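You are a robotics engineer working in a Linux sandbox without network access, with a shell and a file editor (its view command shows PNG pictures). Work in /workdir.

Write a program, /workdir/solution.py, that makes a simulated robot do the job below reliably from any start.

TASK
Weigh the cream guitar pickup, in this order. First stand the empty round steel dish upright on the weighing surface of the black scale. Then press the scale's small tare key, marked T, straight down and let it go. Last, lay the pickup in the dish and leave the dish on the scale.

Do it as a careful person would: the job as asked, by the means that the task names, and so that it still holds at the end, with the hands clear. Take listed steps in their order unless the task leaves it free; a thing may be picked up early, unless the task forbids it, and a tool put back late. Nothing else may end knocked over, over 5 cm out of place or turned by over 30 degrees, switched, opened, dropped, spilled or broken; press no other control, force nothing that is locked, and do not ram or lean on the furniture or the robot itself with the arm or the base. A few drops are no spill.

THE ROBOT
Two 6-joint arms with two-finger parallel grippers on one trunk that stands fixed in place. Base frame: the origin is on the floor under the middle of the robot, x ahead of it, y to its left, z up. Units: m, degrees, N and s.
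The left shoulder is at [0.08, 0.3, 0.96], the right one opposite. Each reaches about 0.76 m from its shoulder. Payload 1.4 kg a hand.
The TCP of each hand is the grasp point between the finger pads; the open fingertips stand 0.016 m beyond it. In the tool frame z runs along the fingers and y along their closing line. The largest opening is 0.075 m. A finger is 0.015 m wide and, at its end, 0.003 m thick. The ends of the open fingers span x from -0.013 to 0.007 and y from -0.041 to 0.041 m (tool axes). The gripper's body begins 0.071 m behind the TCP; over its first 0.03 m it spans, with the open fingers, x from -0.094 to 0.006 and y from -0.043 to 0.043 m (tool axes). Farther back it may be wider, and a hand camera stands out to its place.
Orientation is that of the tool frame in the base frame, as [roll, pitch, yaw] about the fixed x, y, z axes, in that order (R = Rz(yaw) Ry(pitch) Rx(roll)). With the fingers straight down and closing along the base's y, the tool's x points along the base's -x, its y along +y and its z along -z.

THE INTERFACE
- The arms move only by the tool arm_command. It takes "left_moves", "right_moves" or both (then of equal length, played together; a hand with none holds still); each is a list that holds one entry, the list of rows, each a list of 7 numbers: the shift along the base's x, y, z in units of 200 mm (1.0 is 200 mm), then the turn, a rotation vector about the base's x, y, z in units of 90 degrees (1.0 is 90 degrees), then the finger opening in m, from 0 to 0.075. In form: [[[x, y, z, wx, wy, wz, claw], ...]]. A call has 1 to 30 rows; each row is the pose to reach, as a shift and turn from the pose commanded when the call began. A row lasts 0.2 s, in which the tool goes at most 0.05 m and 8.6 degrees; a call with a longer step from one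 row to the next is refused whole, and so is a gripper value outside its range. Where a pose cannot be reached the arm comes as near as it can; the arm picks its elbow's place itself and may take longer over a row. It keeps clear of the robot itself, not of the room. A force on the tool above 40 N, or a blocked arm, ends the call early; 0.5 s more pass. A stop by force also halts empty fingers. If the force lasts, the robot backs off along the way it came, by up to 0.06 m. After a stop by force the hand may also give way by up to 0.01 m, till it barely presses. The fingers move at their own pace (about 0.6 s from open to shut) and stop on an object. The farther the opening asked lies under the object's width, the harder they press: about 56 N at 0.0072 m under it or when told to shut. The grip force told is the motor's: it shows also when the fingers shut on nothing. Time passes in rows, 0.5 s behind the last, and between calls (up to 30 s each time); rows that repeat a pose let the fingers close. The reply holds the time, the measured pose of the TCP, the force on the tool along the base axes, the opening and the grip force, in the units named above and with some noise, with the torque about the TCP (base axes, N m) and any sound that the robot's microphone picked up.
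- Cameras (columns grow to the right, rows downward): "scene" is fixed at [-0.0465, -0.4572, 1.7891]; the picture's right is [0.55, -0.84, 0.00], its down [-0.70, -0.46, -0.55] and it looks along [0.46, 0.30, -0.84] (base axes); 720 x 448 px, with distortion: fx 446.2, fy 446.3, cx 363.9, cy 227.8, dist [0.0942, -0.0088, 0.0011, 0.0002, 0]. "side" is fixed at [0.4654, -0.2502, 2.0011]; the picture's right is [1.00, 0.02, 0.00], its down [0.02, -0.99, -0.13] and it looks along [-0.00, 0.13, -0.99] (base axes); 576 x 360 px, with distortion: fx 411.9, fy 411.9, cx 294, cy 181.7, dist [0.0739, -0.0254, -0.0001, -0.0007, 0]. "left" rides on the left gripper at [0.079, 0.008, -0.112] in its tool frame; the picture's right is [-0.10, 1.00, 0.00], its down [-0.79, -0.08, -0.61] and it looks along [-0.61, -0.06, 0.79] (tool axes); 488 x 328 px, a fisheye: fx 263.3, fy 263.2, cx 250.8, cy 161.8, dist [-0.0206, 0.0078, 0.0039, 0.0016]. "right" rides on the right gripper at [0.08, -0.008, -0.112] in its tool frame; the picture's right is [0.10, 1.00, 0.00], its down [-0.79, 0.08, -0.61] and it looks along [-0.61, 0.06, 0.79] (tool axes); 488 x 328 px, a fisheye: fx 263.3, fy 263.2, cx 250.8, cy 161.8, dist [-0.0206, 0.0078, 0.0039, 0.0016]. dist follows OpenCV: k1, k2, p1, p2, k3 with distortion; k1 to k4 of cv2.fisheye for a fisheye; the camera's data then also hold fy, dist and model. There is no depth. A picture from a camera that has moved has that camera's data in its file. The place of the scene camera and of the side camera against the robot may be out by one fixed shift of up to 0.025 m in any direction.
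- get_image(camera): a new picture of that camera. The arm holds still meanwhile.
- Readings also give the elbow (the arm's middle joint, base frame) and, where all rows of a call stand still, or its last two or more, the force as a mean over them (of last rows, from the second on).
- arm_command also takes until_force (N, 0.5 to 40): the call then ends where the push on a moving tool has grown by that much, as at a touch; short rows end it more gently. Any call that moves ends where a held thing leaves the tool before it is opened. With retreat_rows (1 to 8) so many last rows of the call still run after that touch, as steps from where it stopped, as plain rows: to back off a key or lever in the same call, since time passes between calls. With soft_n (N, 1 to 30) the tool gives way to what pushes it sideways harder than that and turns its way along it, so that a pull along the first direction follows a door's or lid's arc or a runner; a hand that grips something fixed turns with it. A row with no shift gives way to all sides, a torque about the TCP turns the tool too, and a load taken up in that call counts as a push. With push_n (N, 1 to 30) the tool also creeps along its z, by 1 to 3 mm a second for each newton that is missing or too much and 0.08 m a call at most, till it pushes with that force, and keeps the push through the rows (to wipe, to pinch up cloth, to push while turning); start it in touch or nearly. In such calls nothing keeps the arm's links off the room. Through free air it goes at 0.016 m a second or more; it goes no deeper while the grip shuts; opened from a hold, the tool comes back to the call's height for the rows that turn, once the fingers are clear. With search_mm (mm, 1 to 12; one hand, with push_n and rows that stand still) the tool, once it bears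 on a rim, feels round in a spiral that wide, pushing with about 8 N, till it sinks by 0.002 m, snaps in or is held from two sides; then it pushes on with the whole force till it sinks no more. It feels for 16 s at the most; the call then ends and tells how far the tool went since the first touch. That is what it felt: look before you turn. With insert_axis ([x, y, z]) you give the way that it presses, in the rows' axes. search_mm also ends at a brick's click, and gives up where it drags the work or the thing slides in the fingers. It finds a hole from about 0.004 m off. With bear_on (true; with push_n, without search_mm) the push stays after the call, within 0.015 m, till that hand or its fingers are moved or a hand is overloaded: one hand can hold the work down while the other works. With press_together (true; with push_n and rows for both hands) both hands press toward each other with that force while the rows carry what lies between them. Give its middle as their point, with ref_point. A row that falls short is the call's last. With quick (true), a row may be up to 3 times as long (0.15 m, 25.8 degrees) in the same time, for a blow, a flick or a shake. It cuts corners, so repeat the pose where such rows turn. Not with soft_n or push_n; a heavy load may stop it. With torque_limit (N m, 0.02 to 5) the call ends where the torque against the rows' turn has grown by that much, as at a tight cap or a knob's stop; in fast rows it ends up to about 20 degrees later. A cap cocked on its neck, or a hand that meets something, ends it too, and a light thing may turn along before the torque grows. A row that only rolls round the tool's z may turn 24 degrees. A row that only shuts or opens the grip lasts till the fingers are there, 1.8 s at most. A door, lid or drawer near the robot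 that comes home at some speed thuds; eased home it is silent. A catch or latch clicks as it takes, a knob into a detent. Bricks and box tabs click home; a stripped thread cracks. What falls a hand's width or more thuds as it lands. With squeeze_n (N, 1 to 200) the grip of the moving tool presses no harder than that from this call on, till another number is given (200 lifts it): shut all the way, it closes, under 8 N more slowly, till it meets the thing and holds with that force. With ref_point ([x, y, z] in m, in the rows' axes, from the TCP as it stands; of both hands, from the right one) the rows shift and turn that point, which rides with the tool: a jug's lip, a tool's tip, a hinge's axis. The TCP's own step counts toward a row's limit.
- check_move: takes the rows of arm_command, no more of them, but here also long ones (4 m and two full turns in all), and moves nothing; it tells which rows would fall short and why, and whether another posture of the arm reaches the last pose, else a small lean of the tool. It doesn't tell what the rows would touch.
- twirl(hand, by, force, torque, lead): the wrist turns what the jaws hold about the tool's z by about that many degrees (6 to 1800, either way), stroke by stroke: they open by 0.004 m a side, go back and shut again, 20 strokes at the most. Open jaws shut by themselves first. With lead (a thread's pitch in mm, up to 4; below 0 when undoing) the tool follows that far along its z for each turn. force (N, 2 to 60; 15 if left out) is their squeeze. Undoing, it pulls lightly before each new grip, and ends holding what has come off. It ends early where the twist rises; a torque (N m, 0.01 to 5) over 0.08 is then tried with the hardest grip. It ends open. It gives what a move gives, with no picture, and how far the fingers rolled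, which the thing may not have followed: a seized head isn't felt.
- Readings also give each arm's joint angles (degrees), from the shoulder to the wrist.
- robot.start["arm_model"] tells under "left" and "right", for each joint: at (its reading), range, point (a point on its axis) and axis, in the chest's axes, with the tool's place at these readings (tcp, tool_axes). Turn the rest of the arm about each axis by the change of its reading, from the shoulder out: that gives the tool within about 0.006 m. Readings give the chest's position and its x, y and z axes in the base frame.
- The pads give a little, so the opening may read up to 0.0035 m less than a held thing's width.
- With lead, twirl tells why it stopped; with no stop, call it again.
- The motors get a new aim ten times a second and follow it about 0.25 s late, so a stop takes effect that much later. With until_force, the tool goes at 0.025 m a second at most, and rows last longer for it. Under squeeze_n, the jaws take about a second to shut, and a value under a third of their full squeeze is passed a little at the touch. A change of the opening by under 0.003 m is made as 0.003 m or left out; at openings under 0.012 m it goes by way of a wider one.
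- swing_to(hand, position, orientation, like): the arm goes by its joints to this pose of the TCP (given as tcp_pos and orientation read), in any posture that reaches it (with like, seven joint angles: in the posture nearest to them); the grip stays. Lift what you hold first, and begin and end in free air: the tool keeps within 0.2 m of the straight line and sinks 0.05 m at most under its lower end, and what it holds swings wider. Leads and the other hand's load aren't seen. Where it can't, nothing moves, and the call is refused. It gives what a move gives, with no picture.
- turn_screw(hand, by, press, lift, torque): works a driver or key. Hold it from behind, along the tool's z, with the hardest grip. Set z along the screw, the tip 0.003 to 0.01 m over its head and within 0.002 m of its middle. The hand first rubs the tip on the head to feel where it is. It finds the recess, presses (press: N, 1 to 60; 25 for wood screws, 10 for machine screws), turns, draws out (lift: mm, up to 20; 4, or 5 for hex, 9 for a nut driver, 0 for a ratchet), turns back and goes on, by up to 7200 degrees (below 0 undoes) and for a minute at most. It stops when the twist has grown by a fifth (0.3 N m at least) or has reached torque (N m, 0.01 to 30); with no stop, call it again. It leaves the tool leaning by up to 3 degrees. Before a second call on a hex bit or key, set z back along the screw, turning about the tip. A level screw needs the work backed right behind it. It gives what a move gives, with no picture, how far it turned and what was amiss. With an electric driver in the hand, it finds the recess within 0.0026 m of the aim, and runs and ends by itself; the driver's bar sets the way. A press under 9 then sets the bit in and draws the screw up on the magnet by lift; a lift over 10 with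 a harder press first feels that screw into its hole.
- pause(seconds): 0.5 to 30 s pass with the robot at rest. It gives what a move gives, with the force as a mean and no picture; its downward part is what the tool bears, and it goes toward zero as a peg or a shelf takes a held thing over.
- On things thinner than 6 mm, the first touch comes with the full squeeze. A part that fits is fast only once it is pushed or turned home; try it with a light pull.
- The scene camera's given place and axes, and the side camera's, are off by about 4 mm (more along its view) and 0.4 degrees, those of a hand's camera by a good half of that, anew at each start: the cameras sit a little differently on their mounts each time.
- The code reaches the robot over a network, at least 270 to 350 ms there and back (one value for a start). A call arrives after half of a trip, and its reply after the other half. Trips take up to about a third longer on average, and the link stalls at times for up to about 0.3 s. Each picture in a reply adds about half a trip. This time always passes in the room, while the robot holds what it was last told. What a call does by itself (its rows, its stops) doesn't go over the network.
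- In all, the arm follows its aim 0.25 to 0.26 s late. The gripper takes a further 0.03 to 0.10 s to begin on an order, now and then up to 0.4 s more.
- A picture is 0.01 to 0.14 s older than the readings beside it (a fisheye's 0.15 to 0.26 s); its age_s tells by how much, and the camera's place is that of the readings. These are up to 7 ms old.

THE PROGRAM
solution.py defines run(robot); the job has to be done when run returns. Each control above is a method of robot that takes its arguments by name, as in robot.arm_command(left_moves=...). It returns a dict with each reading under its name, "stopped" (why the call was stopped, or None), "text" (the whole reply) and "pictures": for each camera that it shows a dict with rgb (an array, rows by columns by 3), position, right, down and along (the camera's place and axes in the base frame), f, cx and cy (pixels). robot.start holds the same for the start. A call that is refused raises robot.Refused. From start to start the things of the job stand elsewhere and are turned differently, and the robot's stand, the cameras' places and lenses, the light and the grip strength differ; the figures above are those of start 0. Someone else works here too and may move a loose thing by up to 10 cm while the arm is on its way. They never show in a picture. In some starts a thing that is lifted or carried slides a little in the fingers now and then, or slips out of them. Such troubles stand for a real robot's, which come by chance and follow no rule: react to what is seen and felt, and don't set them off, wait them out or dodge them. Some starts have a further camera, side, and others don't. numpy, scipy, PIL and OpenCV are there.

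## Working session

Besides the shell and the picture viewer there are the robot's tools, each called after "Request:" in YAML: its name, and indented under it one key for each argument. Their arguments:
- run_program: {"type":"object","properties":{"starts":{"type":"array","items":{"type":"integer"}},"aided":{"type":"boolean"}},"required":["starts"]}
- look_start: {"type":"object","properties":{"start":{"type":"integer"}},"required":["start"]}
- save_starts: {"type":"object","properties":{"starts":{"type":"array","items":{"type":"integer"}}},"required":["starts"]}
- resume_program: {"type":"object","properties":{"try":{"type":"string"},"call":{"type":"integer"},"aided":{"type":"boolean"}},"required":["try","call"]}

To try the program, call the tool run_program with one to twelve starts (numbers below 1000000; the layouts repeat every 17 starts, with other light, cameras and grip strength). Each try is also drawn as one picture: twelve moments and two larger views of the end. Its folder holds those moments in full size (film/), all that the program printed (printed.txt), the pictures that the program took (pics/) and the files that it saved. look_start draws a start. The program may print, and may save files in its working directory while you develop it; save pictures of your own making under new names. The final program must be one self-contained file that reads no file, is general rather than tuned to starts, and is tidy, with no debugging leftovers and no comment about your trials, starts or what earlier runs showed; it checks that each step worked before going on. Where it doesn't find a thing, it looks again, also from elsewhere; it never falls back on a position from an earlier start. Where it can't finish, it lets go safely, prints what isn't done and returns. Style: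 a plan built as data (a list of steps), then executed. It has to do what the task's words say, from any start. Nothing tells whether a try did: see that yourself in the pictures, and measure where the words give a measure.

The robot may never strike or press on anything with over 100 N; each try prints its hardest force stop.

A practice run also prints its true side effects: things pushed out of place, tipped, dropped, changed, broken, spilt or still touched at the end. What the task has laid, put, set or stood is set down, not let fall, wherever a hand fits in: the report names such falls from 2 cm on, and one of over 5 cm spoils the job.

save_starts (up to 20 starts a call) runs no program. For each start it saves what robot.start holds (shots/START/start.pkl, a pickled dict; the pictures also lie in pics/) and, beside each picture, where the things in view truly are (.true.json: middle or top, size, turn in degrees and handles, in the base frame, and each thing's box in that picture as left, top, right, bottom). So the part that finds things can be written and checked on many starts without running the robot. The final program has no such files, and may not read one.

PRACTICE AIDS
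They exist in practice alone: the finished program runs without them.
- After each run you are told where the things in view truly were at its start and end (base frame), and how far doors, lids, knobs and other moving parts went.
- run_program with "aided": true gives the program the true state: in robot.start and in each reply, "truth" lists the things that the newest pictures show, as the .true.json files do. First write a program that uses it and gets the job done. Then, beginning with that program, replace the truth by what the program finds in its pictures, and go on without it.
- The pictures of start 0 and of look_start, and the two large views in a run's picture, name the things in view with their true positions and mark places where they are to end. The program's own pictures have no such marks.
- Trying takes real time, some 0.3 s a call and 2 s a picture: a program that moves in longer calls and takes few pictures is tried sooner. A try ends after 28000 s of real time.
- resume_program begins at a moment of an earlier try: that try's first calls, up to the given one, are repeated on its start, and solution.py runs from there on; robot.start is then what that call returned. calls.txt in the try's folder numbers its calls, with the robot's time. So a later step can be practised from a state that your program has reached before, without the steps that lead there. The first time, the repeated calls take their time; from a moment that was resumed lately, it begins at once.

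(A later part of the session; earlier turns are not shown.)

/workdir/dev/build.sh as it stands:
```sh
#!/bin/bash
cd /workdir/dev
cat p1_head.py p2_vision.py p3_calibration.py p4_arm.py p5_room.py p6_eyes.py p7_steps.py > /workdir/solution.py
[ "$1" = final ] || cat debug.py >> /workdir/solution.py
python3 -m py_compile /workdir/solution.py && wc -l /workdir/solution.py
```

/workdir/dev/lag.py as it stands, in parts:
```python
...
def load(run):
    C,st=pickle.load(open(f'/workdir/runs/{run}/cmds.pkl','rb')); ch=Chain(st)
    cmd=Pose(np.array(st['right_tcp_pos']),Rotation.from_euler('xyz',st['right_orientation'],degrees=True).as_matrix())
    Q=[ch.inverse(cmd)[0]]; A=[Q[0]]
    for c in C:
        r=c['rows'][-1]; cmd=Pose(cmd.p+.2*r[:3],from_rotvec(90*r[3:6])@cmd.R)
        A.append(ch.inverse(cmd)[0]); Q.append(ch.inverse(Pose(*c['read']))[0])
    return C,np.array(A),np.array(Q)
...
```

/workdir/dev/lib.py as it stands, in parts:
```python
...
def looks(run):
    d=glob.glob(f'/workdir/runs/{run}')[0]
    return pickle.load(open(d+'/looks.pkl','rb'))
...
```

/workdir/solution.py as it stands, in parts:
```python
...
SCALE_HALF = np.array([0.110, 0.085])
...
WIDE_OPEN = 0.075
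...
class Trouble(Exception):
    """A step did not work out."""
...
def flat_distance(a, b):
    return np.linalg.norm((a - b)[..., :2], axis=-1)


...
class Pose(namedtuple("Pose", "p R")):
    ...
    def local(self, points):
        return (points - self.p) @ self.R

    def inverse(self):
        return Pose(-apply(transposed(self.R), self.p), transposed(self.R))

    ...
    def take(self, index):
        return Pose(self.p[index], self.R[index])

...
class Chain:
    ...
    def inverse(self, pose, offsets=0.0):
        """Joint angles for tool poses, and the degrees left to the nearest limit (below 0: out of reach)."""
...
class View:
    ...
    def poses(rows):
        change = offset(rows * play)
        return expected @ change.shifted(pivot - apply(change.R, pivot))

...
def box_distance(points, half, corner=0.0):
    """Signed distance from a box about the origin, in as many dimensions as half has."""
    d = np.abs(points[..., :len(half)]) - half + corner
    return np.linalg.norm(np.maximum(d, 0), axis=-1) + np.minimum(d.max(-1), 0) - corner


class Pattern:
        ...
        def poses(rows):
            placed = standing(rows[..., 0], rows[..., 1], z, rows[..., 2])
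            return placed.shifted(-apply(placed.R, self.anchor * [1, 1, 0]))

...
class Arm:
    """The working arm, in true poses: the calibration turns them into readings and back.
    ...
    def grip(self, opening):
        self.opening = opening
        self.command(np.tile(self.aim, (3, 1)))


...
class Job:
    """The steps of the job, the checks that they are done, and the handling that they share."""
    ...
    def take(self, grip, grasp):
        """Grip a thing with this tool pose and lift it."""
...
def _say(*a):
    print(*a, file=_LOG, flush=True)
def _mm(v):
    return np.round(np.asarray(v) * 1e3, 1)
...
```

Request:
run_program:
  starts: [119,121,123,125,127,129,131,133,135,137,140,142]
  aided: true

```text
start 119: the program ran to its end; ended at 188 s after 86 calls; force stops 0; side effects: none; picture: runs/016_start119/film.png
truly, at the start (base frame, m): steel parts dish middle [0.529, -0.377, 0.921], turned -102.0 degrees; bench scale pan top [0.608, 0.03, 0.918], turned -90.0 degrees; bench scale tare button middle [0.504, -0.025, 0.919], slid to -0.0 (shut 0.0, open 0.002); cream humbucker pickup middle [0.644, -0.17, 0.909], turned 64.0 degrees; parts dish top [0.529, -0.377, 0.914], turned -102.0 degrees; bench scale middle [0.59, 0.03, 0.909], turned -90.0 degrees
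truly, at the end (base frame, m): steel parts dish middle [0.607, 0.03, 0.939], turned -19.0 degrees; bench scale pan top [0.608, 0.03, 0.918], turned -90.0 degrees; bench scale tare button middle [0.504, -0.025, 0.919], slid to -0.0 (shut 0.0, open 0.002); cream humbucker pickup middle [0.614, 0.033, 0.941], turned 117.0 degrees; parts dish top [0.607, 0.03, 0.932], turned -19.0 degrees; bench scale middle [0.59, 0.03, 0.909], turned -90.0 degrees; potentiometer middle [0.794, -0.362, 1.073], turned 180.0 degrees; amber control knob middle [0.795, -0.362, 0.993], turned -180.0 degrees; potentiometer middle [0.794, -0.265, 1.073], turned 180.0 degrees; black control knob middle [0.794, -0.265, 0.993], turned -180.0 degrees; third second parts cabinet drawer middle [0.813, -0.361, 1.002], slid to 0.0 (shut 0.0, open 0.125); second second parts cabinet drawer middle [0.813, -0.361, 1.075], slid to 0.0 (shut 0.0, open 0.125); third left parts cabinet drawer middle [0.813, -0.264, 1.002], slid to 0.0 (shut 0.0, open 0.125); second left parts cabinet drawer middle [0.813, -0.264, 1.075], slid to 0.0 (shut 0.0, open 0.125); bottom second parts cabinet drawer middle [0.813, -0.361, 0.929], slid to 0.0 (shut 0.0, open 0.125); third third parts cabinet drawer middle [0.813, -0.458, 1.002], slid to 0.0 (shut 0.0, open 0.125)
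truly, parts that move: bench scale tare button slides from 0 (shut) to 2 (open) mm: -0 at the start, -0 to 2 on the way, -0 at the end; third second parts cabinet drawer slides from 0 (shut) to 125 (open) mm: 0 at the start, 0 to 0 on the way, 0 at the end; second second parts cabinet drawer slides from 0 (shut) to 125 (open) mm: 0 at the start, 0 to 0 on the way, 0 at the end; third left parts cabinet drawer slides from 0 (shut) to 125 (open) mm: 0 at the start, 0 to 0 on the way, 0 at the end; second left parts cabinet drawer slides from 0 (shut) to 125 (open) mm: 0 at the start, 0 to 0 on the way, 0 at the end; bottom second parts cabinet drawer slides from 0 (shut) to 125 (open) mm: 0 at the start, 0 to 0 on the way, 0 at the end; third third parts cabinet drawer slides from 0 (shut) to 125 (open) mm: 0 at the start, 0 to 0 on the way, 0 at the end; bottom left parts cabinet drawer slides from 0 (shut) to 125 (open) mm: 0 at the start, 0 to 0 on the way, 0 at the end
Done: the pickup lies in the dish on the tared scale.

start 121: the program ran to its end; ended at 189 s after 83 calls; force stops 0; side effects: none; picture: runs/016_start121/film.png
truly, at the start (base frame, m): steel parts dish middle [0.537, -0.455, 0.921], turned 104.0 degrees; bench scale pan top [0.608, -0.138, 0.918], turned -90.0 degrees; bench scale tare button middle [0.504, -0.193, 0.919], slid to -0.0 (shut 0.0, open 0.002); cream humbucker pickup middle [0.596, -0.29, 0.909], turned -56.0 degrees; parts dish top [0.537, -0.455, 0.914], turned 104.0 degrees
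truly, at the end (base frame, m): steel parts dish middle [0.608, -0.143, 0.939], turned 142.0 degrees; bench scale pan top [0.608, -0.138, 0.918], turned -90.0 degrees; bench scale tare button middle [0.504, -0.193, 0.919], slid to -0.0 (shut 0.0, open 0.002); cream humbucker pickup middle [0.616, -0.142, 0.941], turned -73.0 degrees; parts dish top [0.608, -0.143, 0.932], turned 142.0 degrees; bench scale middle [0.59, -0.138, 0.909], turned -90.0 degrees; potentiometer middle [0.794, -0.362, 1.073], turned 180.0 degrees; amber control knob middle [0.795, -0.362, 0.993], turned -180.0 degrees; potentiometer middle [0.794, -0.265, 1.073], turned 180.0 degrees; black control knob middle [0.794, -0.265, 0.993], turned -180.0 degrees; third second parts cabinet drawer middle [0.813, -0.361, 1.002], slid to 0.0 (shut 0.0, open 0.125); second second parts cabinet drawer middle [0.813, -0.361, 1.075], slid to 0.0 (shut 0.0, open 0.125); third left parts cabinet drawer middle [0.813, -0.264, 1.002], slid to 0.0 (shut 0.0, open 0.125); second left parts cabinet drawer middle [0.813, -0.264, 1.075], slid to 0.0 (shut 0.0, open 0.125); bottom second parts cabinet drawer middle [0.813, -0.361, 0.929], slid to 0.0 (shut 0.0, open 0.125); third third parts cabinet drawer middle [0.813, -0.458, 1.002], slid to 0.0 (shut 0.0, open 0.125)
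truly, parts that move: bench scale tare button slides from 0 (shut) to 2 (open) mm: -0 at the start, -0 to 2 on the way, -0 at the end; third second parts cabinet drawer slides from 0 (shut) to 125 (open) mm: 0 at the start, 0 to 0 on the way, 0 at the end; second second parts cabinet drawer slides from 0 (shut) to 125 (open) mm: 0 at the start, 0 to 0 on the way, 0 at the end; third left parts cabinet drawer slides from 0 (shut) to 125 (open) mm: 0 at the start, 0 to 0 on the way, 0 at the end; second left parts cabinet drawer slides from 0 (shut) to 125 (open) mm: 0 at the start, 0 to 0 on the way, 0 at the end; bottom second parts cabinet drawer slides from 0 (shut) to 125 (open) mm: 0 at the start, 0 to 0 on the way, 0 at the end; third third parts cabinet drawer slides from 0 (shut) to 125 (open) mm: 0 at the start, 0 to 0 on the way, 0 at the end; bottom left parts cabinet drawer slides from 0 (shut) to 125 (open) mm: 0 at the start, 0 to 0 on the way, 0 at the end
Done: the pickup lies in the dish on the tared scale.

start 123: the program ran to its end; ended at 180 s after 79 calls; force stops 0; side effects: none; picture: runs/016_start123/film.png
truly, at the start (base frame, m): steel parts dish middle [0.614, -0.358, 0.921], turned 29.0 degrees; bench scale pan top [0.572, -0.02, 0.918], turned -90.0 degrees; bench scale tare button middle [0.468, -0.075, 0.919], slid to -0.0 (shut 0.0, open 0.002); cream humbucker pickup middle [0.501, -0.218, 0.909], turned 178.0 degrees; parts dish top [0.614, -0.358, 0.914], turned 29.0 degrees; bench scale middle [0.554, -0.02, 0.909], turned -90.0 degrees
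truly, at the end (base frame, m): steel parts dish middle [0.573, -0.019, 0.939], turned 74.0 degrees; bench scale pan top [0.572, -0.02, 0.918], turned -90.0 degrees; bench scale tare button middle [0.468, -0.075, 0.919], slid to -0.0 (shut 0.0, open 0.002); cream humbucker pickup middle [0.577, -0.017, 0.941], turned -152.0 degrees; parts dish top [0.573, -0.019, 0.932], turned 74.0 degrees; bench scale middle [0.554, -0.02, 0.909], turned -90.0 degrees; amber control knob middle [0.795, -0.362, 0.993], turned -180.0 degrees; black control knob middle [0.794, -0.265, 0.993], turned -180.0 degrees; third second parts cabinet drawer middle [0.813, -0.361, 1.002], slid to 0.0 (shut 0.0, open 0.125); second second parts cabinet drawer middle [0.813, -0.361, 1.075], slid to 0.0 (shut 0.0, open 0.125); third left parts cabinet drawer middle [0.813, -0.264, 1.002], slid to 0.0 (shut 0.0, open 0.125); second left parts cabinet drawer middle [0.813, -0.264, 1.075], slid to 0.0 (shut 0.0, open 0.125); bottom second parts cabinet drawer middle [0.813, -0.361, 0.929], slid to 0.0 (shut 0.0, open 0.125); third third parts cabinet drawer middle [0.813, -0.458, 1.002], slid to 0.0 (shut 0.0, open 0.125); second third parts cabinet drawer middle [0.813, -0.458, 1.075], slid to 0.0 (shut 0.0, open 0.125); top second parts cabinet drawer middle [0.813, -0.361, 1.148], slid to 0.0 (shut 0.0, open 0.125)
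truly, parts that move: bench scale tare button slides from 0 (shut) to 2 (open) mm: -0 at the start, -0 to 2 on the way, -0 at the end; third second parts cabinet drawer slides from 0 (shut) to 125 (open) mm: 0 at the start, 0 to 0 on the way, 0 at the end; second second parts cabinet drawer slides from 0 (shut) to 125 (open) mm: 0 at the start, 0 to 0 on the way, 0 at the end; third left parts cabinet drawer slides from 0 (shut) to 125 (open) mm: 0 at the start, 0 to 0 on the way, 0 at the end; second left parts cabinet drawer slides from 0 (shut) to 125 (open) mm: 0 at the start, 0 to 0 on the way, 0 at the end; bottom second parts cabinet drawer slides from 0 (shut) to 125 (open) mm: 0 at the start, 0 to 0 on the way, 0 at the end; third third parts cabinet drawer slides from 0 (shut) to 125 (open) mm: 0 at the start, 0 to 0 on the way, 0 at the end; bottom left parts cabinet drawer slides from 0 (shut) to 125 (open) mm: 0 at the start, 0 to 0 on the way, 0 at the end
Done: the pickup lies in the dish on the tared scale.

start 125: the program ran to its end; ended at 236 s after 106 calls; force stops 0; side effects: none; picture: runs/016_start125/film.png
truly, at the start (base frame, m): steel parts dish middle [0.628, -0.339, 0.921], turned -91.0 degrees; bench scale pan top [0.608, 0.014, 0.918], turned -90.0 degrees; bench scale tare button middle [0.504, -0.041, 0.919], slid to -0.0 (shut 0.0, open 0.002); cream humbucker pickup middle [0.692, -0.163, 0.909], turned -100.0 degrees; parts dish top [0.628, -0.339, 0.914], turned -91.0 degrees; bench scale middle [0.59, 0.014, 0.909], turned -90.0 degrees; neck screw middle [0.778, -0.268, 0.915], turned -171.0 degrees; black control knob middle [0.794, -0.265, 0.993], turned -180.0 degrees; amber control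 knob middle [0.795, -0.362, 0.993], turned -180.0 degrees; bottom left parts cabinet drawer middle [0.813, -0.264, 0.929], slid to 0.0 (shut 0.0, open 0.125); bottom second parts cabinet drawer middle [0.813, -0.361, 0.929], slid to 0.0 (shut 0.0, open 0.125); third left parts cabinet drawer middle [0.813, -0.264, 1.002], slid to 0.0 (shut 0.0, open 0.125); third second parts cabinet drawer middle [0.813, -0.361, 1.002], slid to 0.0 (shut 0.0, open 0.125); right cupboard door middle [0.457, -0.425, 0.47], turned to 0.0 degrees (shut 0.0, open 105.0); potentiometer middle [0.794, -0.265, 1.073], turned 180.0 degrees; potentiometer middle [0.794, -0.362, 1.073], turned 180.0 degrees
truly, at the end (base frame, m): steel parts dish middle [0.606, 0.015, 0.939], turned -43.0 degrees; bench scale pan top [0.608, 0.014, 0.918], turned -90.0 degrees; bench scale tare button middle [0.504, -0.041, 0.919], slid to -0.0 (shut 0.0, open 0.002); cream humbucker pickup middle [0.62, 0.025, 0.941], turned -59.0 degrees; parts dish top [0.606, 0.015, 0.932], turned -43.0 degrees; bench scale middle [0.59, 0.014, 0.909], turned -90.0 degrees; amber control knob middle [0.795, -0.362, 0.993], turned -180.0 degrees; potentiometer middle [0.794, -0.362, 1.073], turned 180.0 degrees; potentiometer middle [0.794, -0.265, 1.073], turned 180.0 degrees; black control knob middle [0.794, -0.265, 0.993], turned -180.0 degrees; neck screw middle [0.778, -0.268, 0.915], turned -171.0 degrees; third second parts cabinet drawer middle [0.813, -0.361, 1.002], slid to 0.0 (shut 0.0, open 0.125); second second parts cabinet drawer middle [0.813, -0.361, 1.075], slid to 0.0 (shut 0.0, open 0.125); third left parts cabinet drawer middle [0.813, -0.264, 1.002], slid to 0.0 (shut 0.0, open 0.125); bottom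 second parts cabinet drawer middle [0.813, -0.361, 0.929], slid to 0.0 (shut 0.0, open 0.125); second left parts cabinet drawer middle [0.813, -0.264, 1.075], slid to 0.0 (shut 0.0, open 0.125)
truly, parts that move: bench scale tare button slides from 0 (shut) to 2 (open) mm: -0 at the start, -0 to 2 on the way, -0 at the end; bottom left parts cabinet drawer slides from 0 (shut) to 125 (open) mm: 0 at the start, 0 to 0 on the way, 0 at the end; bottom second parts cabinet drawer slides from 0 (shut) to 125 (open) mm: 0 at the start, 0 to 0 on the way, 0 at the end; third left parts cabinet drawer slides from 0 (shut) to 125 (open) mm: 0 at the start, 0 to 0 on the way, 0 at the end; third second parts cabinet drawer slides from 0 (shut) to 125 (open) mm: 0 at the start, 0 to 0 on the way, 0 at the end; right cupboard door turns from 0 (shut) to 105 (open) degrees: 0 at the start, 0 to 0 on the way, 0 at the end; second left parts cabinet drawer slides from 0 (shut) to 125 (open) mm: 0 at the start, 0 to 0 on the way, 0 at the end; second second parts cabinet drawer slides from 0 (shut) to 125 (open) mm: 0 at the start, 0 to 0 on the way, 0 at the end
Trying to lay the pickup in the dish: the pickup is not where it was.
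Trying to lay the pickup in the dish: the move ended early: stopped in row 7 (right hand): the held thing left the tool; the commanded pose is now the measured one.
Done: the pickup lies in the dish on the tared scale.

start 127: the program ran to its end; ended at 176 s after 83 calls; force stops 0; side effects: none; picture: runs/016_start127/film.png
truly, at the start (base frame, m): steel parts dish middle [0.654, -0.394, 0.921], turned -20.0 degrees; bench scale pan top [0.603, -0.07, 0.918], turned -90.0 degrees; bench scale tare button middle [0.499, -0.125, 0.919], slid to -0.0 (shut 0.0, open 0.002); cream humbucker pickup middle [0.64, -0.206, 0.909], turned -145.0 degrees; parts dish top [0.654, -0.394, 0.914], turned -20.0 degrees; bench scale middle [0.585, -0.07, 0.909], turned -90.0 degrees
truly, at the end (base frame, m): steel parts dish middle [0.604, -0.07, 0.939], turned 5.0 degrees; bench scale pan top [0.603, -0.07, 0.918], turned -90.0 degrees; bench scale tare button middle [0.499, -0.125, 0.919], slid to -0.0 (shut 0.0, open 0.002); cream humbucker pickup middle [0.61, -0.065, 0.941], turned -156.0 degrees; parts dish top [0.604, -0.07, 0.932], turned 5.0 degrees; bench scale middle [0.585, -0.07, 0.909], turned -90.0 degrees; potentiometer middle [0.844, -0.315, 1.073], turned 180.0 degrees; black control knob middle [0.844, -0.315, 0.993], turned -180.0 degrees; amber control knob middle [0.845, -0.412, 0.993], turned -180.0 degrees; potentiometer middle [0.844, -0.412, 1.073], turned 180.0 degrees
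truly, parts that move: bench scale tare button slides from 0 (shut) to 2 (open) mm: -0 at the start, -0 to 2 on the way, -0 at the end; third left parts cabinet drawer slides from 0 (shut) to 125 (open) mm: 0 at the start, 0 to 0 on the way, 0 at the end; bottom left parts cabinet drawer slides from 0 (shut) to 125 (open) mm: 0 at the start, 0 to 0 on the way, 0 at the end; second left parts cabinet drawer slides from 0 (shut) to 125 (open) mm: 0 at the start, 0 to 0 on the way, 0 at the end; top left parts cabinet drawer slides from 0 (shut) to 125 (open) mm: 0 at the start, 0 to 0 on the way, 0 at the end; third second parts cabinet drawer slides from 0 (shut) to 125 (open) mm: 0 at the start, 0 to 0 on the way, 0 at the end; bottom second parts cabinet drawer slides from 0 (shut) to 125 (open) mm: 0 at the start, 0 to 0 on the way, 0 at the end; second second parts cabinet drawer slides from 0 (shut) to 125 (open) mm: 0 at the start, 0 to 0 on the way, 0 at the end
Done: the pickup lies in the dish on the tared scale.

start 129: the program ran to its end; ended at 175 s after 80 calls; force stops 0; side effects: none; picture: runs/016_start129/film.png
truly, at the start (base frame, m): steel parts dish middle [0.568, -0.487, 0.921], turned 156.0 degrees; bench scale pan top [0.608, -0.116, 0.918], turned -90.0 degrees; bench scale tare button middle [0.504, -0.171, 0.919], slid to -0.0 (shut 0.0, open 0.002); cream humbucker pickup middle [0.535, -0.326, 0.909], turned 26.0 degrees; parts dish top [0.568, -0.487, 0.914], turned 156.0 degrees
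truly, at the end (base frame, m): steel parts dish middle [0.605, -0.121, 0.939], turned -166.0 degrees; bench scale pan top [0.608, -0.116, 0.918], turned -90.0 degrees; bench scale tare button middle [0.504, -0.171, 0.919], slid to -0.0 (shut 0.0, open 0.002); cream humbucker pickup middle [0.608, -0.119, 0.941], turned 19.0 degrees; parts dish top [0.605, -0.121, 0.932], turned -166.0 degrees; bench scale middle [0.59, -0.116, 0.909], turned -90.0 degrees; potentiometer middle [0.794, -0.362, 1.073], turned 180.0 degrees; amber control knob middle [0.795, -0.362, 0.993], turned -180.0 degrees; potentiometer middle [0.794, -0.265, 1.073], turned 180.0 degrees; black control knob middle [0.794, -0.265, 0.993], turned -180.0 degrees; third second parts cabinet drawer middle [0.813, -0.361, 1.002], slid to 0.0 (shut 0.0, open 0.125); second second parts cabinet drawer middle [0.813, -0.361, 1.075], slid to 0.0 (shut 0.0, open 0.125); spare bridge post middle [0.8, -0.459, 0.995], turned -171.0 degrees; third left parts cabinet drawer middle [0.813, -0.264, 1.002], slid to 0.0 (shut 0.0, open 0.125); second left parts cabinet drawer middle [0.813, -0.264, 1.075], slid to 0.0 (shut 0.0, open 0.125); bottom second parts cabinet drawer middle [0.813, -0.361, 0.929], slid to 0.0 (shut 0.0, open 0.125)
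truly, parts that move: bench scale tare button slides from 0 (shut) to 2 (open) mm: -0 at the start, -0 to 2 on the way, -0 at the end; third second parts cabinet drawer slides from 0 (shut) to 125 (open) mm: 0 at the start, 0 to 0 on the way, 0 at the end; second second parts cabinet drawer slides from 0 (shut) to 125 (open) mm: 0 at the start, 0 to 0 on the way, 0 at the end; third left parts cabinet drawer slides from 0 (shut) to 125 (open) mm: 0 at the start, 0 to 0 on the way, 0 at the end; second left parts cabinet drawer slides from 0 (shut) to 125 (open) mm: 0 at the start, 0 to 0 on the way, 0 at the end; bottom second parts cabinet drawer slides from 0 (shut) to 125 (open) mm: 0 at the start, 0 to 0 on the way, 0 at the end; bottom left parts cabinet drawer slides from 0 (shut) to 125 (open) mm: 0 at the start, 0 to 0 on the way, 0 at the end; top left parts cabinet drawer slides from 0 (shut) to 125 (open) mm: 0 at the start, 0 to 0 on the way, 0 at the end
Done: the pickup lies in the dish on the tared scale.

start 131: the program ran to its end; ended at 185 s after 83 calls; force stops 0; side effects: none; picture: runs/016_start131/film.png
truly, at the start (base frame, m): steel parts dish middle [0.612, -0.409, 0.921], turned 99.0 degrees; bench scale pan top [0.608, 0.031, 0.918], turned -90.0 degrees; bench scale tare button middle [0.504, -0.024, 0.919], slid to -0.0 (shut 0.0, open 0.002); cream humbucker pickup middle [0.586, -0.236, 0.909], turned -18.0 degrees; parts dish top [0.612, -0.409, 0.914], turned 99.0 degrees; bench scale middle [0.59, 0.031, 0.909], turned -90.0 degrees
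truly, at the end (base frame, m): steel parts dish middle [0.611, 0.032, 0.939], turned 149.0 degrees; bench scale pan top [0.608, 0.031, 0.918], turned -90.0 degrees; bench scale tare button middle [0.504, -0.024, 0.919], slid to -0.0 (shut 0.0, open 0.002); cream humbucker pickup middle [0.611, 0.03, 0.941], turned 30.0 degrees; parts dish top [0.611, 0.032, 0.932], turned 149.0 degrees; bench scale middle [0.59, 0.031, 0.909], turned -90.0 degrees; potentiometer middle [0.794, -0.362, 1.073], turned 180.0 degrees; amber control knob middle [0.795, -0.362, 0.993], turned -180.0 degrees; potentiometer middle [0.794, -0.265, 1.073], turned 180.0 degrees; black control knob middle [0.794, -0.265, 0.993], turned -180.0 degrees; third second parts cabinet drawer middle [0.813, -0.361, 1.002], slid to 0.0 (shut 0.0, open 0.125); second second parts cabinet drawer middle [0.813, -0.361, 1.075], slid to 0.0 (shut 0.0, open 0.125); spare bridge post middle [0.8, -0.459, 0.995], turned -171.0 degrees; third left parts cabinet drawer middle [0.813, -0.264, 1.002], slid to 0.0 (shut 0.0, open 0.125); second left parts cabinet drawer middle [0.813, -0.264, 1.075], slid to 0.0 (shut 0.0, open 0.125); bottom second parts cabinet drawer middle [0.813, -0.361, 0.929], slid to 0.0 (shut 0.0, open 0.125)
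truly, parts that move: bench scale tare button slides from 0 (shut) to 2 (open) mm: -0 at the start, -0 to 2 on the way, -0 at the end; third second parts cabinet drawer slides from 0 (shut) to 125 (open) mm: 0 at the start, 0 to 0 on the way, 0 at the end; second second parts cabinet drawer slides from 0 (shut) to 125 (open) mm: 0 at the start, 0 to 0 on the way, 0 at the end; third left parts cabinet drawer slides from 0 (shut) to 125 (open) mm: 0 at the start, 0 to 0 on the way, 0 at the end; second left parts cabinet drawer slides from 0 (shut) to 125 (open) mm: 0 at the start, 0 to 0 on the way, 0 at the end; bottom second parts cabinet drawer slides from 0 (shut) to 125 (open) mm: 0 at the start, 0 to 0 on the way, 0 at the end; bottom left parts cabinet drawer slides from 0 (shut) to 125 (open) mm: 0 at the start, 0 to 0 on the way, 0 at the end; top left parts cabinet drawer slides from 0 (shut) to 125 (open) mm: 0 at the start, 0 to 0 on the way, 0 at the end
Done: the pickup lies in the dish on the tared scale.

start 133: the program ran to its end; ended at 178 s after 81 calls; force stops 0; side effects: none; picture: runs/016_start133/film.png
truly, at the start (base frame, m): steel parts dish middle [0.628, -0.487, 0.921], turned 10.0 degrees; bench scale pan top [0.608, -0.062, 0.918], turned -90.0 degrees; bench scale tare button middle [0.504, -0.117, 0.919], slid to -0.0 (shut 0.0, open 0.002); cream humbucker pickup middle [0.628, -0.232, 0.909], turned -87.0 degrees; parts dish top [0.628, -0.487, 0.914], turned 10.0 degrees; bench scale middle [0.59, -0.062, 0.909], turned -90.0 degrees
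truly, at the end (base frame, m): steel parts dish middle [0.611, -0.062, 0.939], turned 40.0 degrees; bench scale pan top [0.608, -0.062, 0.918], turned -90.0 degrees; bench scale tare button middle [0.504, -0.117, 0.919], slid to -0.0 (shut 0.0, open 0.002); cream humbucker pickup middle [0.616, -0.062, 0.941], turned -67.0 degrees; parts dish top [0.611, -0.062, 0.932], turned 40.0 degrees; bench scale middle [0.59, -0.062, 0.909], turned -90.0 degrees; potentiometer middle [0.794, -0.362, 1.073], turned 180.0 degrees; amber control knob middle [0.795, -0.362, 0.993], turned -180.0 degrees; black control knob middle [0.794, -0.265, 0.993], turned -180.0 degrees; third second parts cabinet drawer middle [0.813, -0.361, 1.002], slid to 0.0 (shut 0.0, open 0.125); second second parts cabinet drawer middle [0.813, -0.361, 1.075], slid to 0.0 (shut 0.0, open 0.125); third left parts cabinet drawer middle [0.813, -0.264, 1.002], slid to 0.0 (shut 0.0, open 0.125); second left parts cabinet drawer middle [0.813, -0.264, 1.075], slid to 0.0 (shut 0.0, open 0.125); bottom second parts cabinet drawer middle [0.813, -0.361, 0.929], slid to 0.0 (shut 0.0, open 0.125); third third parts cabinet drawer middle [0.813, -0.458, 1.002], slid to 0.0 (shut 0.0, open 0.125); second third parts cabinet drawer middle [0.813, -0.458, 1.075], slid to 0.0 (shut 0.0, open 0.125)
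truly, parts that move: bench scale tare button slides from 0 (shut) to 2 (open) mm: -0 at the start, -0 to 2 on the way, -0 at the end; third second parts cabinet drawer slides from 0 (shut) to 125 (open) mm: 0 at the start, 0 to 0 on the way, 0 at the end; second second parts cabinet drawer slides from 0 (shut) to 125 (open) mm: 0 at the start, 0 to 0 on the way, 0 at the end; third left parts cabinet drawer slides from 0 (shut) to 125 (open) mm: 0 at the start, 0 to 0 on the way, 0 at the end; second left parts cabinet drawer slides from 0 (shut) to 125 (open) mm: 0 at the start, 0 to 0 on the way, 0 at the end; bottom second parts cabinet drawer slides from 0 (shut) to 125 (open) mm: 0 at the start, 0 to 0 on the way, 0 at the end; third third parts cabinet drawer slides from 0 (shut) to 125 (open) mm: 0 at the start, 0 to 0 on the way, 0 at the end; bottom left parts cabinet drawer slides from 0 (shut) to 125 (open) mm: 0 at the start, 0 to 0 on the way, 0 at the end
Done: the pickup lies in the dish on the tared scale.

start 135: the program ran to its end; ended at 186 s after 83 calls; force stops 0; side effects: none; picture: runs/016_start135/film.png
truly, at the start (base frame, m): steel parts dish middle [0.57, -0.362, 0.921], turned -96.0 degrees; bench scale pan top [0.664, -0.02, 0.918], turned -90.0 degrees; bench scale tare button middle [0.56, -0.075, 0.919], slid to -0.0 (shut 0.0, open 0.002); cream humbucker pickup middle [0.693, -0.285, 0.909], turned 90.0 degrees; parts dish top [0.57, -0.362, 0.914], turned -96.0 degrees; bench scale middle [0.646, -0.02, 0.909], turned -90.0 degrees
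truly, at the end (base frame, m): steel parts dish middle [0.664, -0.015, 0.939], turned -23.0 degrees; bench scale pan top [0.664, -0.02, 0.918], turned -90.0 degrees; bench scale tare button middle [0.56, -0.075, 0.919], slid to -0.0 (shut 0.0, open 0.002); cream humbucker pickup middle [0.666, -0.014, 0.941], turned 114.0 degrees; parts dish top [0.664, -0.015, 0.932], turned -23.0 degrees; potentiometer middle [0.794, -0.362, 1.073], turned 180.0 degrees; amber control knob middle [0.795, -0.362, 0.993], turned -180.0 degrees; neck screw middle [0.778, -0.268, 0.915], turned -171.0 degrees; pickup height spring middle [0.801, -0.435, 1.062], turned -171.0 degrees; bench scale middle [0.646, -0.02, 0.909], turned -90.0 degrees; third second parts cabinet drawer middle [0.813, -0.361, 1.002], slid to 0.0 (shut 0.0, open 0.125); spare bridge post middle [0.8, -0.459, 0.995], turned -171.0 degrees; second second parts cabinet drawer middle [0.813, -0.361, 1.075], slid to 0.0 (shut 0.0, open 0.125); third left parts cabinet drawer middle [0.813, -0.264, 1.002], slid to 0.0 (shut 0.0, open 0.125); bottom second parts cabinet drawer middle [0.813, -0.361, 0.929], slid to 0.0 (shut 0.0, open 0.125); third third parts cabinet drawer middle [0.813, -0.458, 1.002], slid to 0.0 (shut 0.0, open 0.125)
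truly, parts that move: bench scale tare button slides from 0 (shut) to 2 (open) mm: -0 at the start, -0 to 2 on the way, -0 at the end; third second parts cabinet drawer slides from 0 (shut) to 125 (open) mm: 0 at the start, 0 to 0 on the way, 0 at the end; second second parts cabinet drawer slides from 0 (shut) to 125 (open) mm: 0 at the start, 0 to 0 on the way, 0 at the end; third left parts cabinet drawer slides from 0 (shut) to 125 (open) mm: 0 at the start, 0 to 0 on the way, 0 at the end; second left parts cabinet drawer slides from 0 (shut) to 125 (open) mm: 0 at the start, 0 to 0 on the way, 0 at the end; bottom left parts cabinet drawer slides from 0 (shut) to 125 (open) mm: 0 at the start, 0 to 0 on the way, 0 at the end; top left parts cabinet drawer slides from 0 (shut) to 125 (open) mm: 0 at the start, 0 to 0 on the way, 0 at the end; bottom second parts cabinet drawer slides from 0 (shut) to 125 (open) mm: 0 at the start, 0 to 0 on the way, 0 at the end
Done: the pickup lies in the dish on the tared scale.

start 137: the program ran to its end; ended at 169 s after 77 calls; force stops 0; side effects: none; picture: runs/016_start137/film.png
truly, at the start (base frame, m): steel parts dish middle [0.636, -0.367, 0.921], turned -14.0 degrees; bench scale pan top [0.608, 0.016, 0.918], turned -90.0 degrees; bench scale tare button middle [0.504, -0.039, 0.919], slid to -0.0 (shut 0.0, open 0.002); cream humbucker pickup middle [0.687, -0.21, 0.909], turned 98.0 degrees; parts dish top [0.636, -0.367, 0.914], turned -14.0 degrees; bench scale middle [0.59, 0.016, 0.909], turned -90.0 degrees
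truly, at the end (base frame, m): steel parts dish middle [0.608, 0.018, 0.939], turned 35.0 degrees; bench scale pan top [0.608, 0.016, 0.918], turned -90.0 degrees; bench scale tare button middle [0.504, -0.039, 0.919], slid to -0.0 (shut 0.0, open 0.002); cream humbucker pickup middle [0.618, 0.026, 0.941], turned 120.0 degrees; parts dish top [0.608, 0.018, 0.932], turned 35.0 degrees; bench scale middle [0.59, 0.016, 0.909], turned -90.0 degrees; amber control knob middle [0.795, -0.362, 0.993], turned -180.0 degrees; third second parts cabinet drawer middle [0.813, -0.361, 1.002], slid to 0.0 (shut 0.0, open 0.125); second second parts cabinet drawer middle [0.813, -0.361, 1.075], slid to 0.0 (shut 0.0, open 0.125); third left parts cabinet drawer middle [0.813, -0.264, 1.002], slid to 0.0 (shut 0.0, open 0.125); bottom second parts cabinet drawer middle [0.813, -0.361, 0.929], slid to 0.0 (shut 0.0, open 0.125); second left parts cabinet drawer middle [0.813, -0.264, 1.075], slid to 0.0 (shut 0.0, open 0.125); third third parts cabinet drawer middle [0.813, -0.458, 1.002], slid to 0.0 (shut 0.0, open 0.125); second third parts cabinet drawer middle [0.813, -0.458, 1.075], slid to 0.0 (shut 0.0, open 0.125); top second parts cabinet drawer middle [0.813, -0.361, 1.148], slid to 0.0 (shut 0.0, open 0.125); bottom left parts cabinet drawer middle [0.813, -0.264, 0.929], slid to 0.0 (shut 0.0, open 0.125)
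truly, parts that move: bench scale tare button slides from 0 (shut) to 2 (open) mm: -0 at the start, -0 to 2 on the way, -0 at the end; third second parts cabinet drawer slides from 0 (shut) to 125 (open) mm: 0 at the start, 0 to 0 on the way, 0 at the end; second second parts cabinet drawer slides from 0 (shut) to 125 (open) mm: 0 at the start, 0 to 0 on the way, 0 at the end; third left parts cabinet drawer slides from 0 (shut) to 125 (open) mm: 0 at the start, 0 to 0 on the way, 0 at the end; second left parts cabinet drawer slides from 0 (shut) to 125 (open) mm: 0 at the start, 0 to 0 on the way, 0 at the end; bottom second parts cabinet drawer slides from 0 (shut) to 125 (open) mm: 0 at the start, 0 to 0 on the way, 0 at the end; third third parts cabinet drawer slides from 0 (shut) to 125 (open) mm: 0 at the start, 0 to 0 on the way, 0 at the end; bottom left parts cabinet drawer slides from 0 (shut) to 125 (open) mm: 0 at the start, 0 to 0 on the way, 0 at the end
Done: the pickup lies in the dish on the tared scale.

start 140: the program ran to its end; ended at 169 s after 79 calls; force stops 0; side effects: none; picture: runs/016_start140/film.png
truly, at the start (base frame, m): steel parts dish middle [0.614, -0.358, 0.921], turned 29.0 degrees; bench scale pan top [0.572, -0.02, 0.918], turned -90.0 degrees; bench scale tare button middle [0.468, -0.075, 0.919], slid to -0.0 (shut 0.0, open 0.002); cream humbucker pickup middle [0.501, -0.218, 0.909], turned 178.0 degrees; parts dish top [0.614, -0.358, 0.914], turned 29.0 degrees; bench scale middle [0.554, -0.02, 0.909], turned -90.0 degrees
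truly, at the end (base frame, m): steel parts dish middle [0.573, -0.017, 0.939], turned 74.0 degrees; bench scale pan top [0.572, -0.02, 0.918], turned -90.0 degrees; bench scale tare button middle [0.468, -0.075, 0.919], slid to -0.0 (shut 0.0, open 0.002); cream humbucker pickup middle [0.576, -0.015, 0.941], turned -152.0 degrees; parts dish top [0.573, -0.017, 0.932], turned 74.0 degrees; bench scale middle [0.554, -0.02, 0.909], turned -90.0 degrees; potentiometer middle [0.794, -0.362, 1.073], turned 180.0 degrees; amber control knob middle [0.795, -0.362, 0.993], turned -180.0 degrees; potentiometer middle [0.794, -0.265, 1.073], turned 180.0 degrees; black control knob middle [0.794, -0.265, 0.993], turned -180.0 degrees; third second parts cabinet drawer middle [0.813, -0.361, 1.002], slid to 0.0 (shut 0.0, open 0.125); second second parts cabinet drawer middle [0.813, -0.361, 1.075], slid to 0.0 (shut 0.0, open 0.125); third left parts cabinet drawer middle [0.813, -0.264, 1.002], slid to 0.0 (shut 0.0, open 0.125); second left parts cabinet drawer middle [0.813, -0.264, 1.075], slid to 0.0 (shut 0.0, open 0.125); bottom second parts cabinet drawer middle [0.813, -0.361, 0.929], slid to 0.0 (shut 0.0, open 0.125); third third parts cabinet drawer middle [0.813, -0.458, 1.002], slid to 0.0 (shut 0.0, open 0.125)
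truly, parts that move: bench scale tare button slides from 0 (shut) to 2 (open) mm: -0 at the start, -0 to 2 on the way, -0 at the end; third second parts cabinet drawer slides from 0 (shut) to 125 (open) mm: 0 at the start, 0 to 0 on the way, 0 at the end; second second parts cabinet drawer slides from 0 (shut) to 125 (open) mm: 0 at the start, 0 to 0 on the way, 0 at the end; third left parts cabinet drawer slides from 0 (shut) to 125 (open) mm: 0 at the start, 0 to 0 on the way, 0 at the end; second left parts cabinet drawer slides from 0 (shut) to 125 (open) mm: 0 at the start, 0 to 0 on the way, 0 at the end; bottom second parts cabinet drawer slides from 0 (shut) to 125 (open) mm: 0 at the start, 0 to 0 on the way, 0 at the end; third third parts cabinet drawer slides from 0 (shut) to 125 (open) mm: 0 at the start, 0 to 0 on the way, 0 at the end; bottom left parts cabinet drawer slides from 0 (shut) to 125 (open) mm: 0 at the start, 0 to 0 on the way, 0 at the end
Done: the pickup lies in the dish on the tared scale.

start 142: the program ran to its end; ended at 190 s after 87 calls; force stops 0; side effects: none; picture: runs/016_start142/film.png
truly, at the start (base frame, m): steel parts dish middle [0.628, -0.339, 0.921], turned -91.0 degrees; bench scale pan top [0.608, 0.014, 0.918], turned -90.0 degrees; bench scale tare button middle [0.504, -0.041, 0.919], slid to -0.0 (shut 0.0, open 0.002); cream humbucker pickup middle [0.692, -0.163, 0.909], turned -100.0 degrees; parts dish top [0.628, -0.339, 0.914], turned -91.0 degrees; bench scale middle [0.59, 0.014, 0.909], turned -90.0 degrees; bottom left parts cabinet drawer middle [0.813, -0.264, 0.929], slid to 0.0 (shut 0.0, open 0.125); bottom second parts cabinet drawer middle [0.813, -0.361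, 0.929], slid to 0.0 (shut 0.0, open 0.125); third left parts cabinet drawer middle [0.813, -0.264, 1.002], slid to 0.0 (shut 0.0, open 0.125); third second parts cabinet drawer middle [0.813, -0.361, 1.002], slid to 0.0 (shut 0.0, open 0.125); right cupboard door middle [0.457, -0.425, 0.47], turned to 0.0 degrees (shut 0.0, open 105.0); tremolo spring middle [0.8, -0.482, 0.916], turned -171.0 degrees; tremolo spring middle [0.812, -0.458, 0.916], turned -180.0 degrees; spare bridge post middle [0.8, -0.459, 0.995], turned -171.0 degrees; bottom third parts cabinet drawer middle [0.813, -0.458, 0.929], slid to 0.0 (shut 0.0, open 0.125); spare bridge post middle [0.812, -0.435, 0.995], turned 180.0 degrees
truly, at the end (base frame, m): steel parts dish middle [0.608, 0.016, 0.939], turned -46.0 degrees; bench scale pan top [0.608, 0.014, 0.918], turned -90.0 degrees; bench scale tare button middle [0.504, -0.041, 0.919], slid to -0.0 (shut 0.0, open 0.002); cream humbucker pickup middle [0.616, 0.021, 0.941], turned -62.0 degrees; parts dish top [0.608, 0.016, 0.932], turned -46.0 degrees; bench scale middle [0.59, 0.014, 0.909], turned -90.0 degrees; amber control knob middle [0.795, -0.362, 0.993], turned -180.0 degrees; black control knob middle [0.794, -0.265, 0.993], turned -180.0 degrees; third second parts cabinet drawer middle [0.813, -0.361, 1.002], slid to 0.0 (shut 0.0, open 0.125); second second parts cabinet drawer middle [0.813, -0.361, 1.075], slid to 0.0 (shut 0.0, open 0.125); third left parts cabinet drawer middle [0.813, -0.264, 1.002], slid to 0.0 (shut 0.0, open 0.125); bottom second parts cabinet drawer middle [0.813, -0.361, 0.929], slid to 0.0 (shut 0.0, open 0.125); second left parts cabinet drawer middle [0.813, -0.264, 1.075], slid to 0.0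 (shut 0.0, open 0.125); third third parts cabinet drawer middle [0.813, -0.458, 1.002], slid to 0.0 (shut 0.0, open 0.125); second third parts cabinet drawer middle [0.813, -0.458, 1.075], slid to 0.0 (shut 0.0, open 0.125); top second parts cabinet drawer middle [0.813, -0.361, 1.148], slid to 0.0 (shut 0.0, open 0.125)
truly, parts that move: bench scale tare button slides from 0 (shut) to 2 (open) mm: -0 at the start, -0 to 2 on the way, -0 at the end; bottom left parts cabinet drawer slides from 0 (shut) to 125 (open) mm: 0 at the start, 0 to 0 on the way, 0 at the end; bottom second parts cabinet drawer slides from 0 (shut) to 125 (open) mm: 0 at the start, 0 to 0 on the way, 0 at the end; third left parts cabinet drawer slides from 0 (shut) to 125 (open) mm: 0 at the start, 0 to 0 on the way, 0 at the end; third second parts cabinet drawer slides from 0 (shut) to 125 (open) mm: 0 at the start, 0 to 0 on the way, 0 at the end; right cupboard door turns from 0 (shut) to 105 (open) degrees: 0 at the start, 0 to 0 on the way, 0 at the end; bottom third parts cabinet drawer slides from 0 (shut) to 125 (open) mm: 0 at the start, 0 to 0 on the way, 0 at the end; second left parts cabinet drawer slides from 0 (shut) to 125 (open) mm: 0 at the start, 0 to 0 on the way, 0 at the end
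Done: the pickup lies in the dish on the tared scale.
```

```bash
cd /workdir; awk '/== move_pickup/{f=1} f' runs/016_start125/dbg.txt | grep -vE "^  #|^ settle|^== (take|approach|set_down|let_go)$|^LOOK" | cut -c1-170; cat > dev/t_moved.py <<'EOF'
from lib import *
for r in sorted(glob.glob('/workdir/runs/01[1-9]*')+glob.glob('/workdir/runs/02*')):
    if not os.path.exists(r+'/looks.pkl'): continue
    Ls=pickle.load(open(r+'/looks.pkl','rb'))
    for name in ('steel parts dish','cream humbucker pickup','bench scale'):
        prev=None
        for L in Ls:
            t=L['truth'].get(name)
            if t is None: continue
            if prev is not None and t['centre'][2]<.925 and prev['centre'][2]<.925 and np.linalg.norm(np.array(t['centre'])-prev['centre'])>.008:
                print(os.path.basename(r),L['n'],name[:12],prev['centre'][:2],'->',t['centre'][:2],'d %.3f'%np.linalg.norm(np.array(t['centre'])-prev['centre']),prev['yaw'],t['yaw'])
            prev=t
EOF
python3 dev/t_moved.py 2>&1 || (cd dev; python3 t_moved.py)
```

```text
== move_pickup
SPOT pickup [ 682.6 -150.8  902.6] 79.5 score 0.80 ERR [ 2.  -1.8  0. ] yaw -0.9 true tilt 0
GRASP cost 2.2 Grip(name='pickup', opening=0.075, least_gap=0.06, most_gap=0.072, release=0.011, weight=1.2)
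== approach TROUBLE the pickup is not where it was
== take TROUBLE the pickup is not where it was
== move_pickup TROUBLE the pickup is not where it was
== recover
== move_pickup
SPOT pickup [ 648.1 -214.3  902.2] 77.4 score 0.77 ERR [ -0.3 -12.4   0. ] yaw 0.0 true tilt 0
SPOT pickup [ 650.4 -202.9  902.4] 76.3 score 0.83 ERR [ 2.4 -0.9  0. ] yaw -1.1 true tilt 0
GRASP cost 1.6 Grip(name='pickup', opening=0.075, least_gap=0.06, most_gap=0.072, release=0.011, weight=1.2)
MEASURE #71 pickup score 0.84 [ 646.5 -201.3  905.5] tilt 0.0 vs expected [-4.   1.5  3.1] [0.  0.  0.2] ERR [-1.6  0.7  3.1] yaw -0.9 true tilt 0
== take TROUBLE the move ended early: stopped in row 7 (right hand): the held thing left the tool; the commanded pose is now the measured one
== move_pickup TROUBLE the move ended early: stopped in row 7 (right hand): the held thing left the tool; the commanded pose is now the measured one
== recover
== move_pickup
SPOT pickup [ 642.  -203.3  902.6] 75.7 score 0.78 ERR [ 1.1 -1.2  0. ] yaw -0.7 true tilt 0
GRASP cost 1.6 Grip(name='pickup', opening=0.075, least_gap=0.06, most_gap=0.072, release=0.011, weight=1.2)
MEASURE #84 pickup score 0.83 [ 638.6 -201.7  905.6] tilt 0.0 vs expected [-3.4  1.6  3. ] [ 0.   0.  -0.3] ERR [-2.3  0.5  3. ] yaw -1.0 true tilt 0
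MEASURE #93 dish score 0.45 [597.5  31.6 918.5] tilt 0.6 vs expected [-1.2 10.8 -1. ] [ 0.1 -0.6  0. ] ERR [ 4.2  3.  -2.1] yaw 42.6 true tilt 0
SPOT dish [597.3  24.3 920.6] 0.0 score 0.46 ERR [ 4.1 -4.2  0. ] yaw 42.6 true tilt 0
SPOT pickup [609.8  40.7 934.6] 122.4 score 0.91 ERR [ 3.1  2.4 -0.5] yaw 0.9 true tilt 0
== withdraw
011_start14 71 cream humbuc [0.628, -0.232] -> [0.556, -0.245] d 0.073 -87.0 -134.0
011_start6 78 cream humbuc [0.692, -0.163] -> [0.653, -0.15] d 0.041 -100.0 -144.0
012_start16 247 cream humbuc [0.696, -0.285] -> [0.673, -0.282] d 0.023 88.0 62.0
012_start3 11 cream humbuc [0.532, -0.194] -> [0.631, -0.201] d 0.099 104.0 105.0
012_start3 75 cream humbuc [0.631, -0.201] -> [0.585, -0.227] d 0.053 105.0 145.0
012_start6 109 cream humbuc [0.691, -0.163] -> [0.545, -0.179] d 0.147 -102.0 -167.0
013_start16 56 cream humbuc [0.693, -0.285] -> [0.638, -0.235] d 0.074 90.0 92.0
013_start2 14 steel parts  [0.537, -0.456] -> [0.569, -0.503] d 0.057 104.0 105.0
013_start6 13 steel parts  [0.628, -0.339] -> [0.59, -0.267] d 0.081 -91.0 -93.0
014_start17 55 cream humbuc [0.644, -0.17] -> [0.563, -0.113] d 0.099 64.0 91.0
014_start28 15 steel parts  [0.553, -0.414] -> [0.582, -0.484] d 0.076 30.0 30.0
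015_start113 15 steel parts  [0.553, -0.414] -> [0.556, -0.347] d 0.067 30.0 33.0
015_start114 73 cream humbuc [0.586, -0.236] -> [0.572, -0.232] d 0.015 -18.0 -18.0
016_start119 13 steel parts  [0.529, -0.377] -> [0.561, -0.437] d 0.068 -102.0 -100.0
016_start125 63 cream humbuc [0.692, -0.163] -> [0.659, -0.216] d 0.062 -100.0 -103.0
016_start140 13 steel parts  [0.614, -0.358] -> [0.566, -0.425] d 0.082 29.0 30.0
```

```bash
cd /workdir/dev; cat > hook_drop.py <<'EOF'


# ======== development only: let go of a load in mid-carry once, to test the recovery
_JOB, _DONE = [], set()
_init = Job.__init__
def _init2(self, robot):
    _init(self, robot); _JOB.append(self)
Job.__init__ = _init2
_follow = Arm.follow
_rng = np.random.default_rng()
def _follow2(arm, poses, step=0.025, trim=None):
    job = _JOB[0]
    if job.load and job.load.grip.name in _WHAT and job.load.grip.name not in _DONE and flat_distance(poses.p[0], poses.p[-1]) > 0.1:
        name = job.load.grip.name; _DONE.add(name)
        mids = (poses @ job.load.hold.inverse()).p
        d = box_distance(job.room.poses["scale"].local(mids), SCALE_HALF)
        want = _rng.uniform(0.0, 0.06) if name == "dish" else _rng.uniform(-0.02, 0.1)
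        k = max(np.abs(d - want).argmin(), 1)
        if name == "dish" and _rng.random() < 0.3: k = max(flat_distance(mids, job.room.poses["pickup"].p).argmin(), 1)
        _say(f"DROP {name} at {_mm(mids[k])} edge {d[k]*1e3:.0f}")
        _follow(arm, poses.take(slice(0, k + 1)), step, trim)
        arm.grip(min(arm.gap + 0.02, WIDE_OPEN)); arm.grip(0.0)
        raise Trouble("dropped on purpose")
    return _follow(arm, poses, step, trim)
Arm.follow = _follow2
EOF
./build.sh; cat hook_drop.py >> ../solution.py; echo '_WHAT = ("dish",)' >> ../solution.py
```

```text
1413 /workdir/solution.py
```

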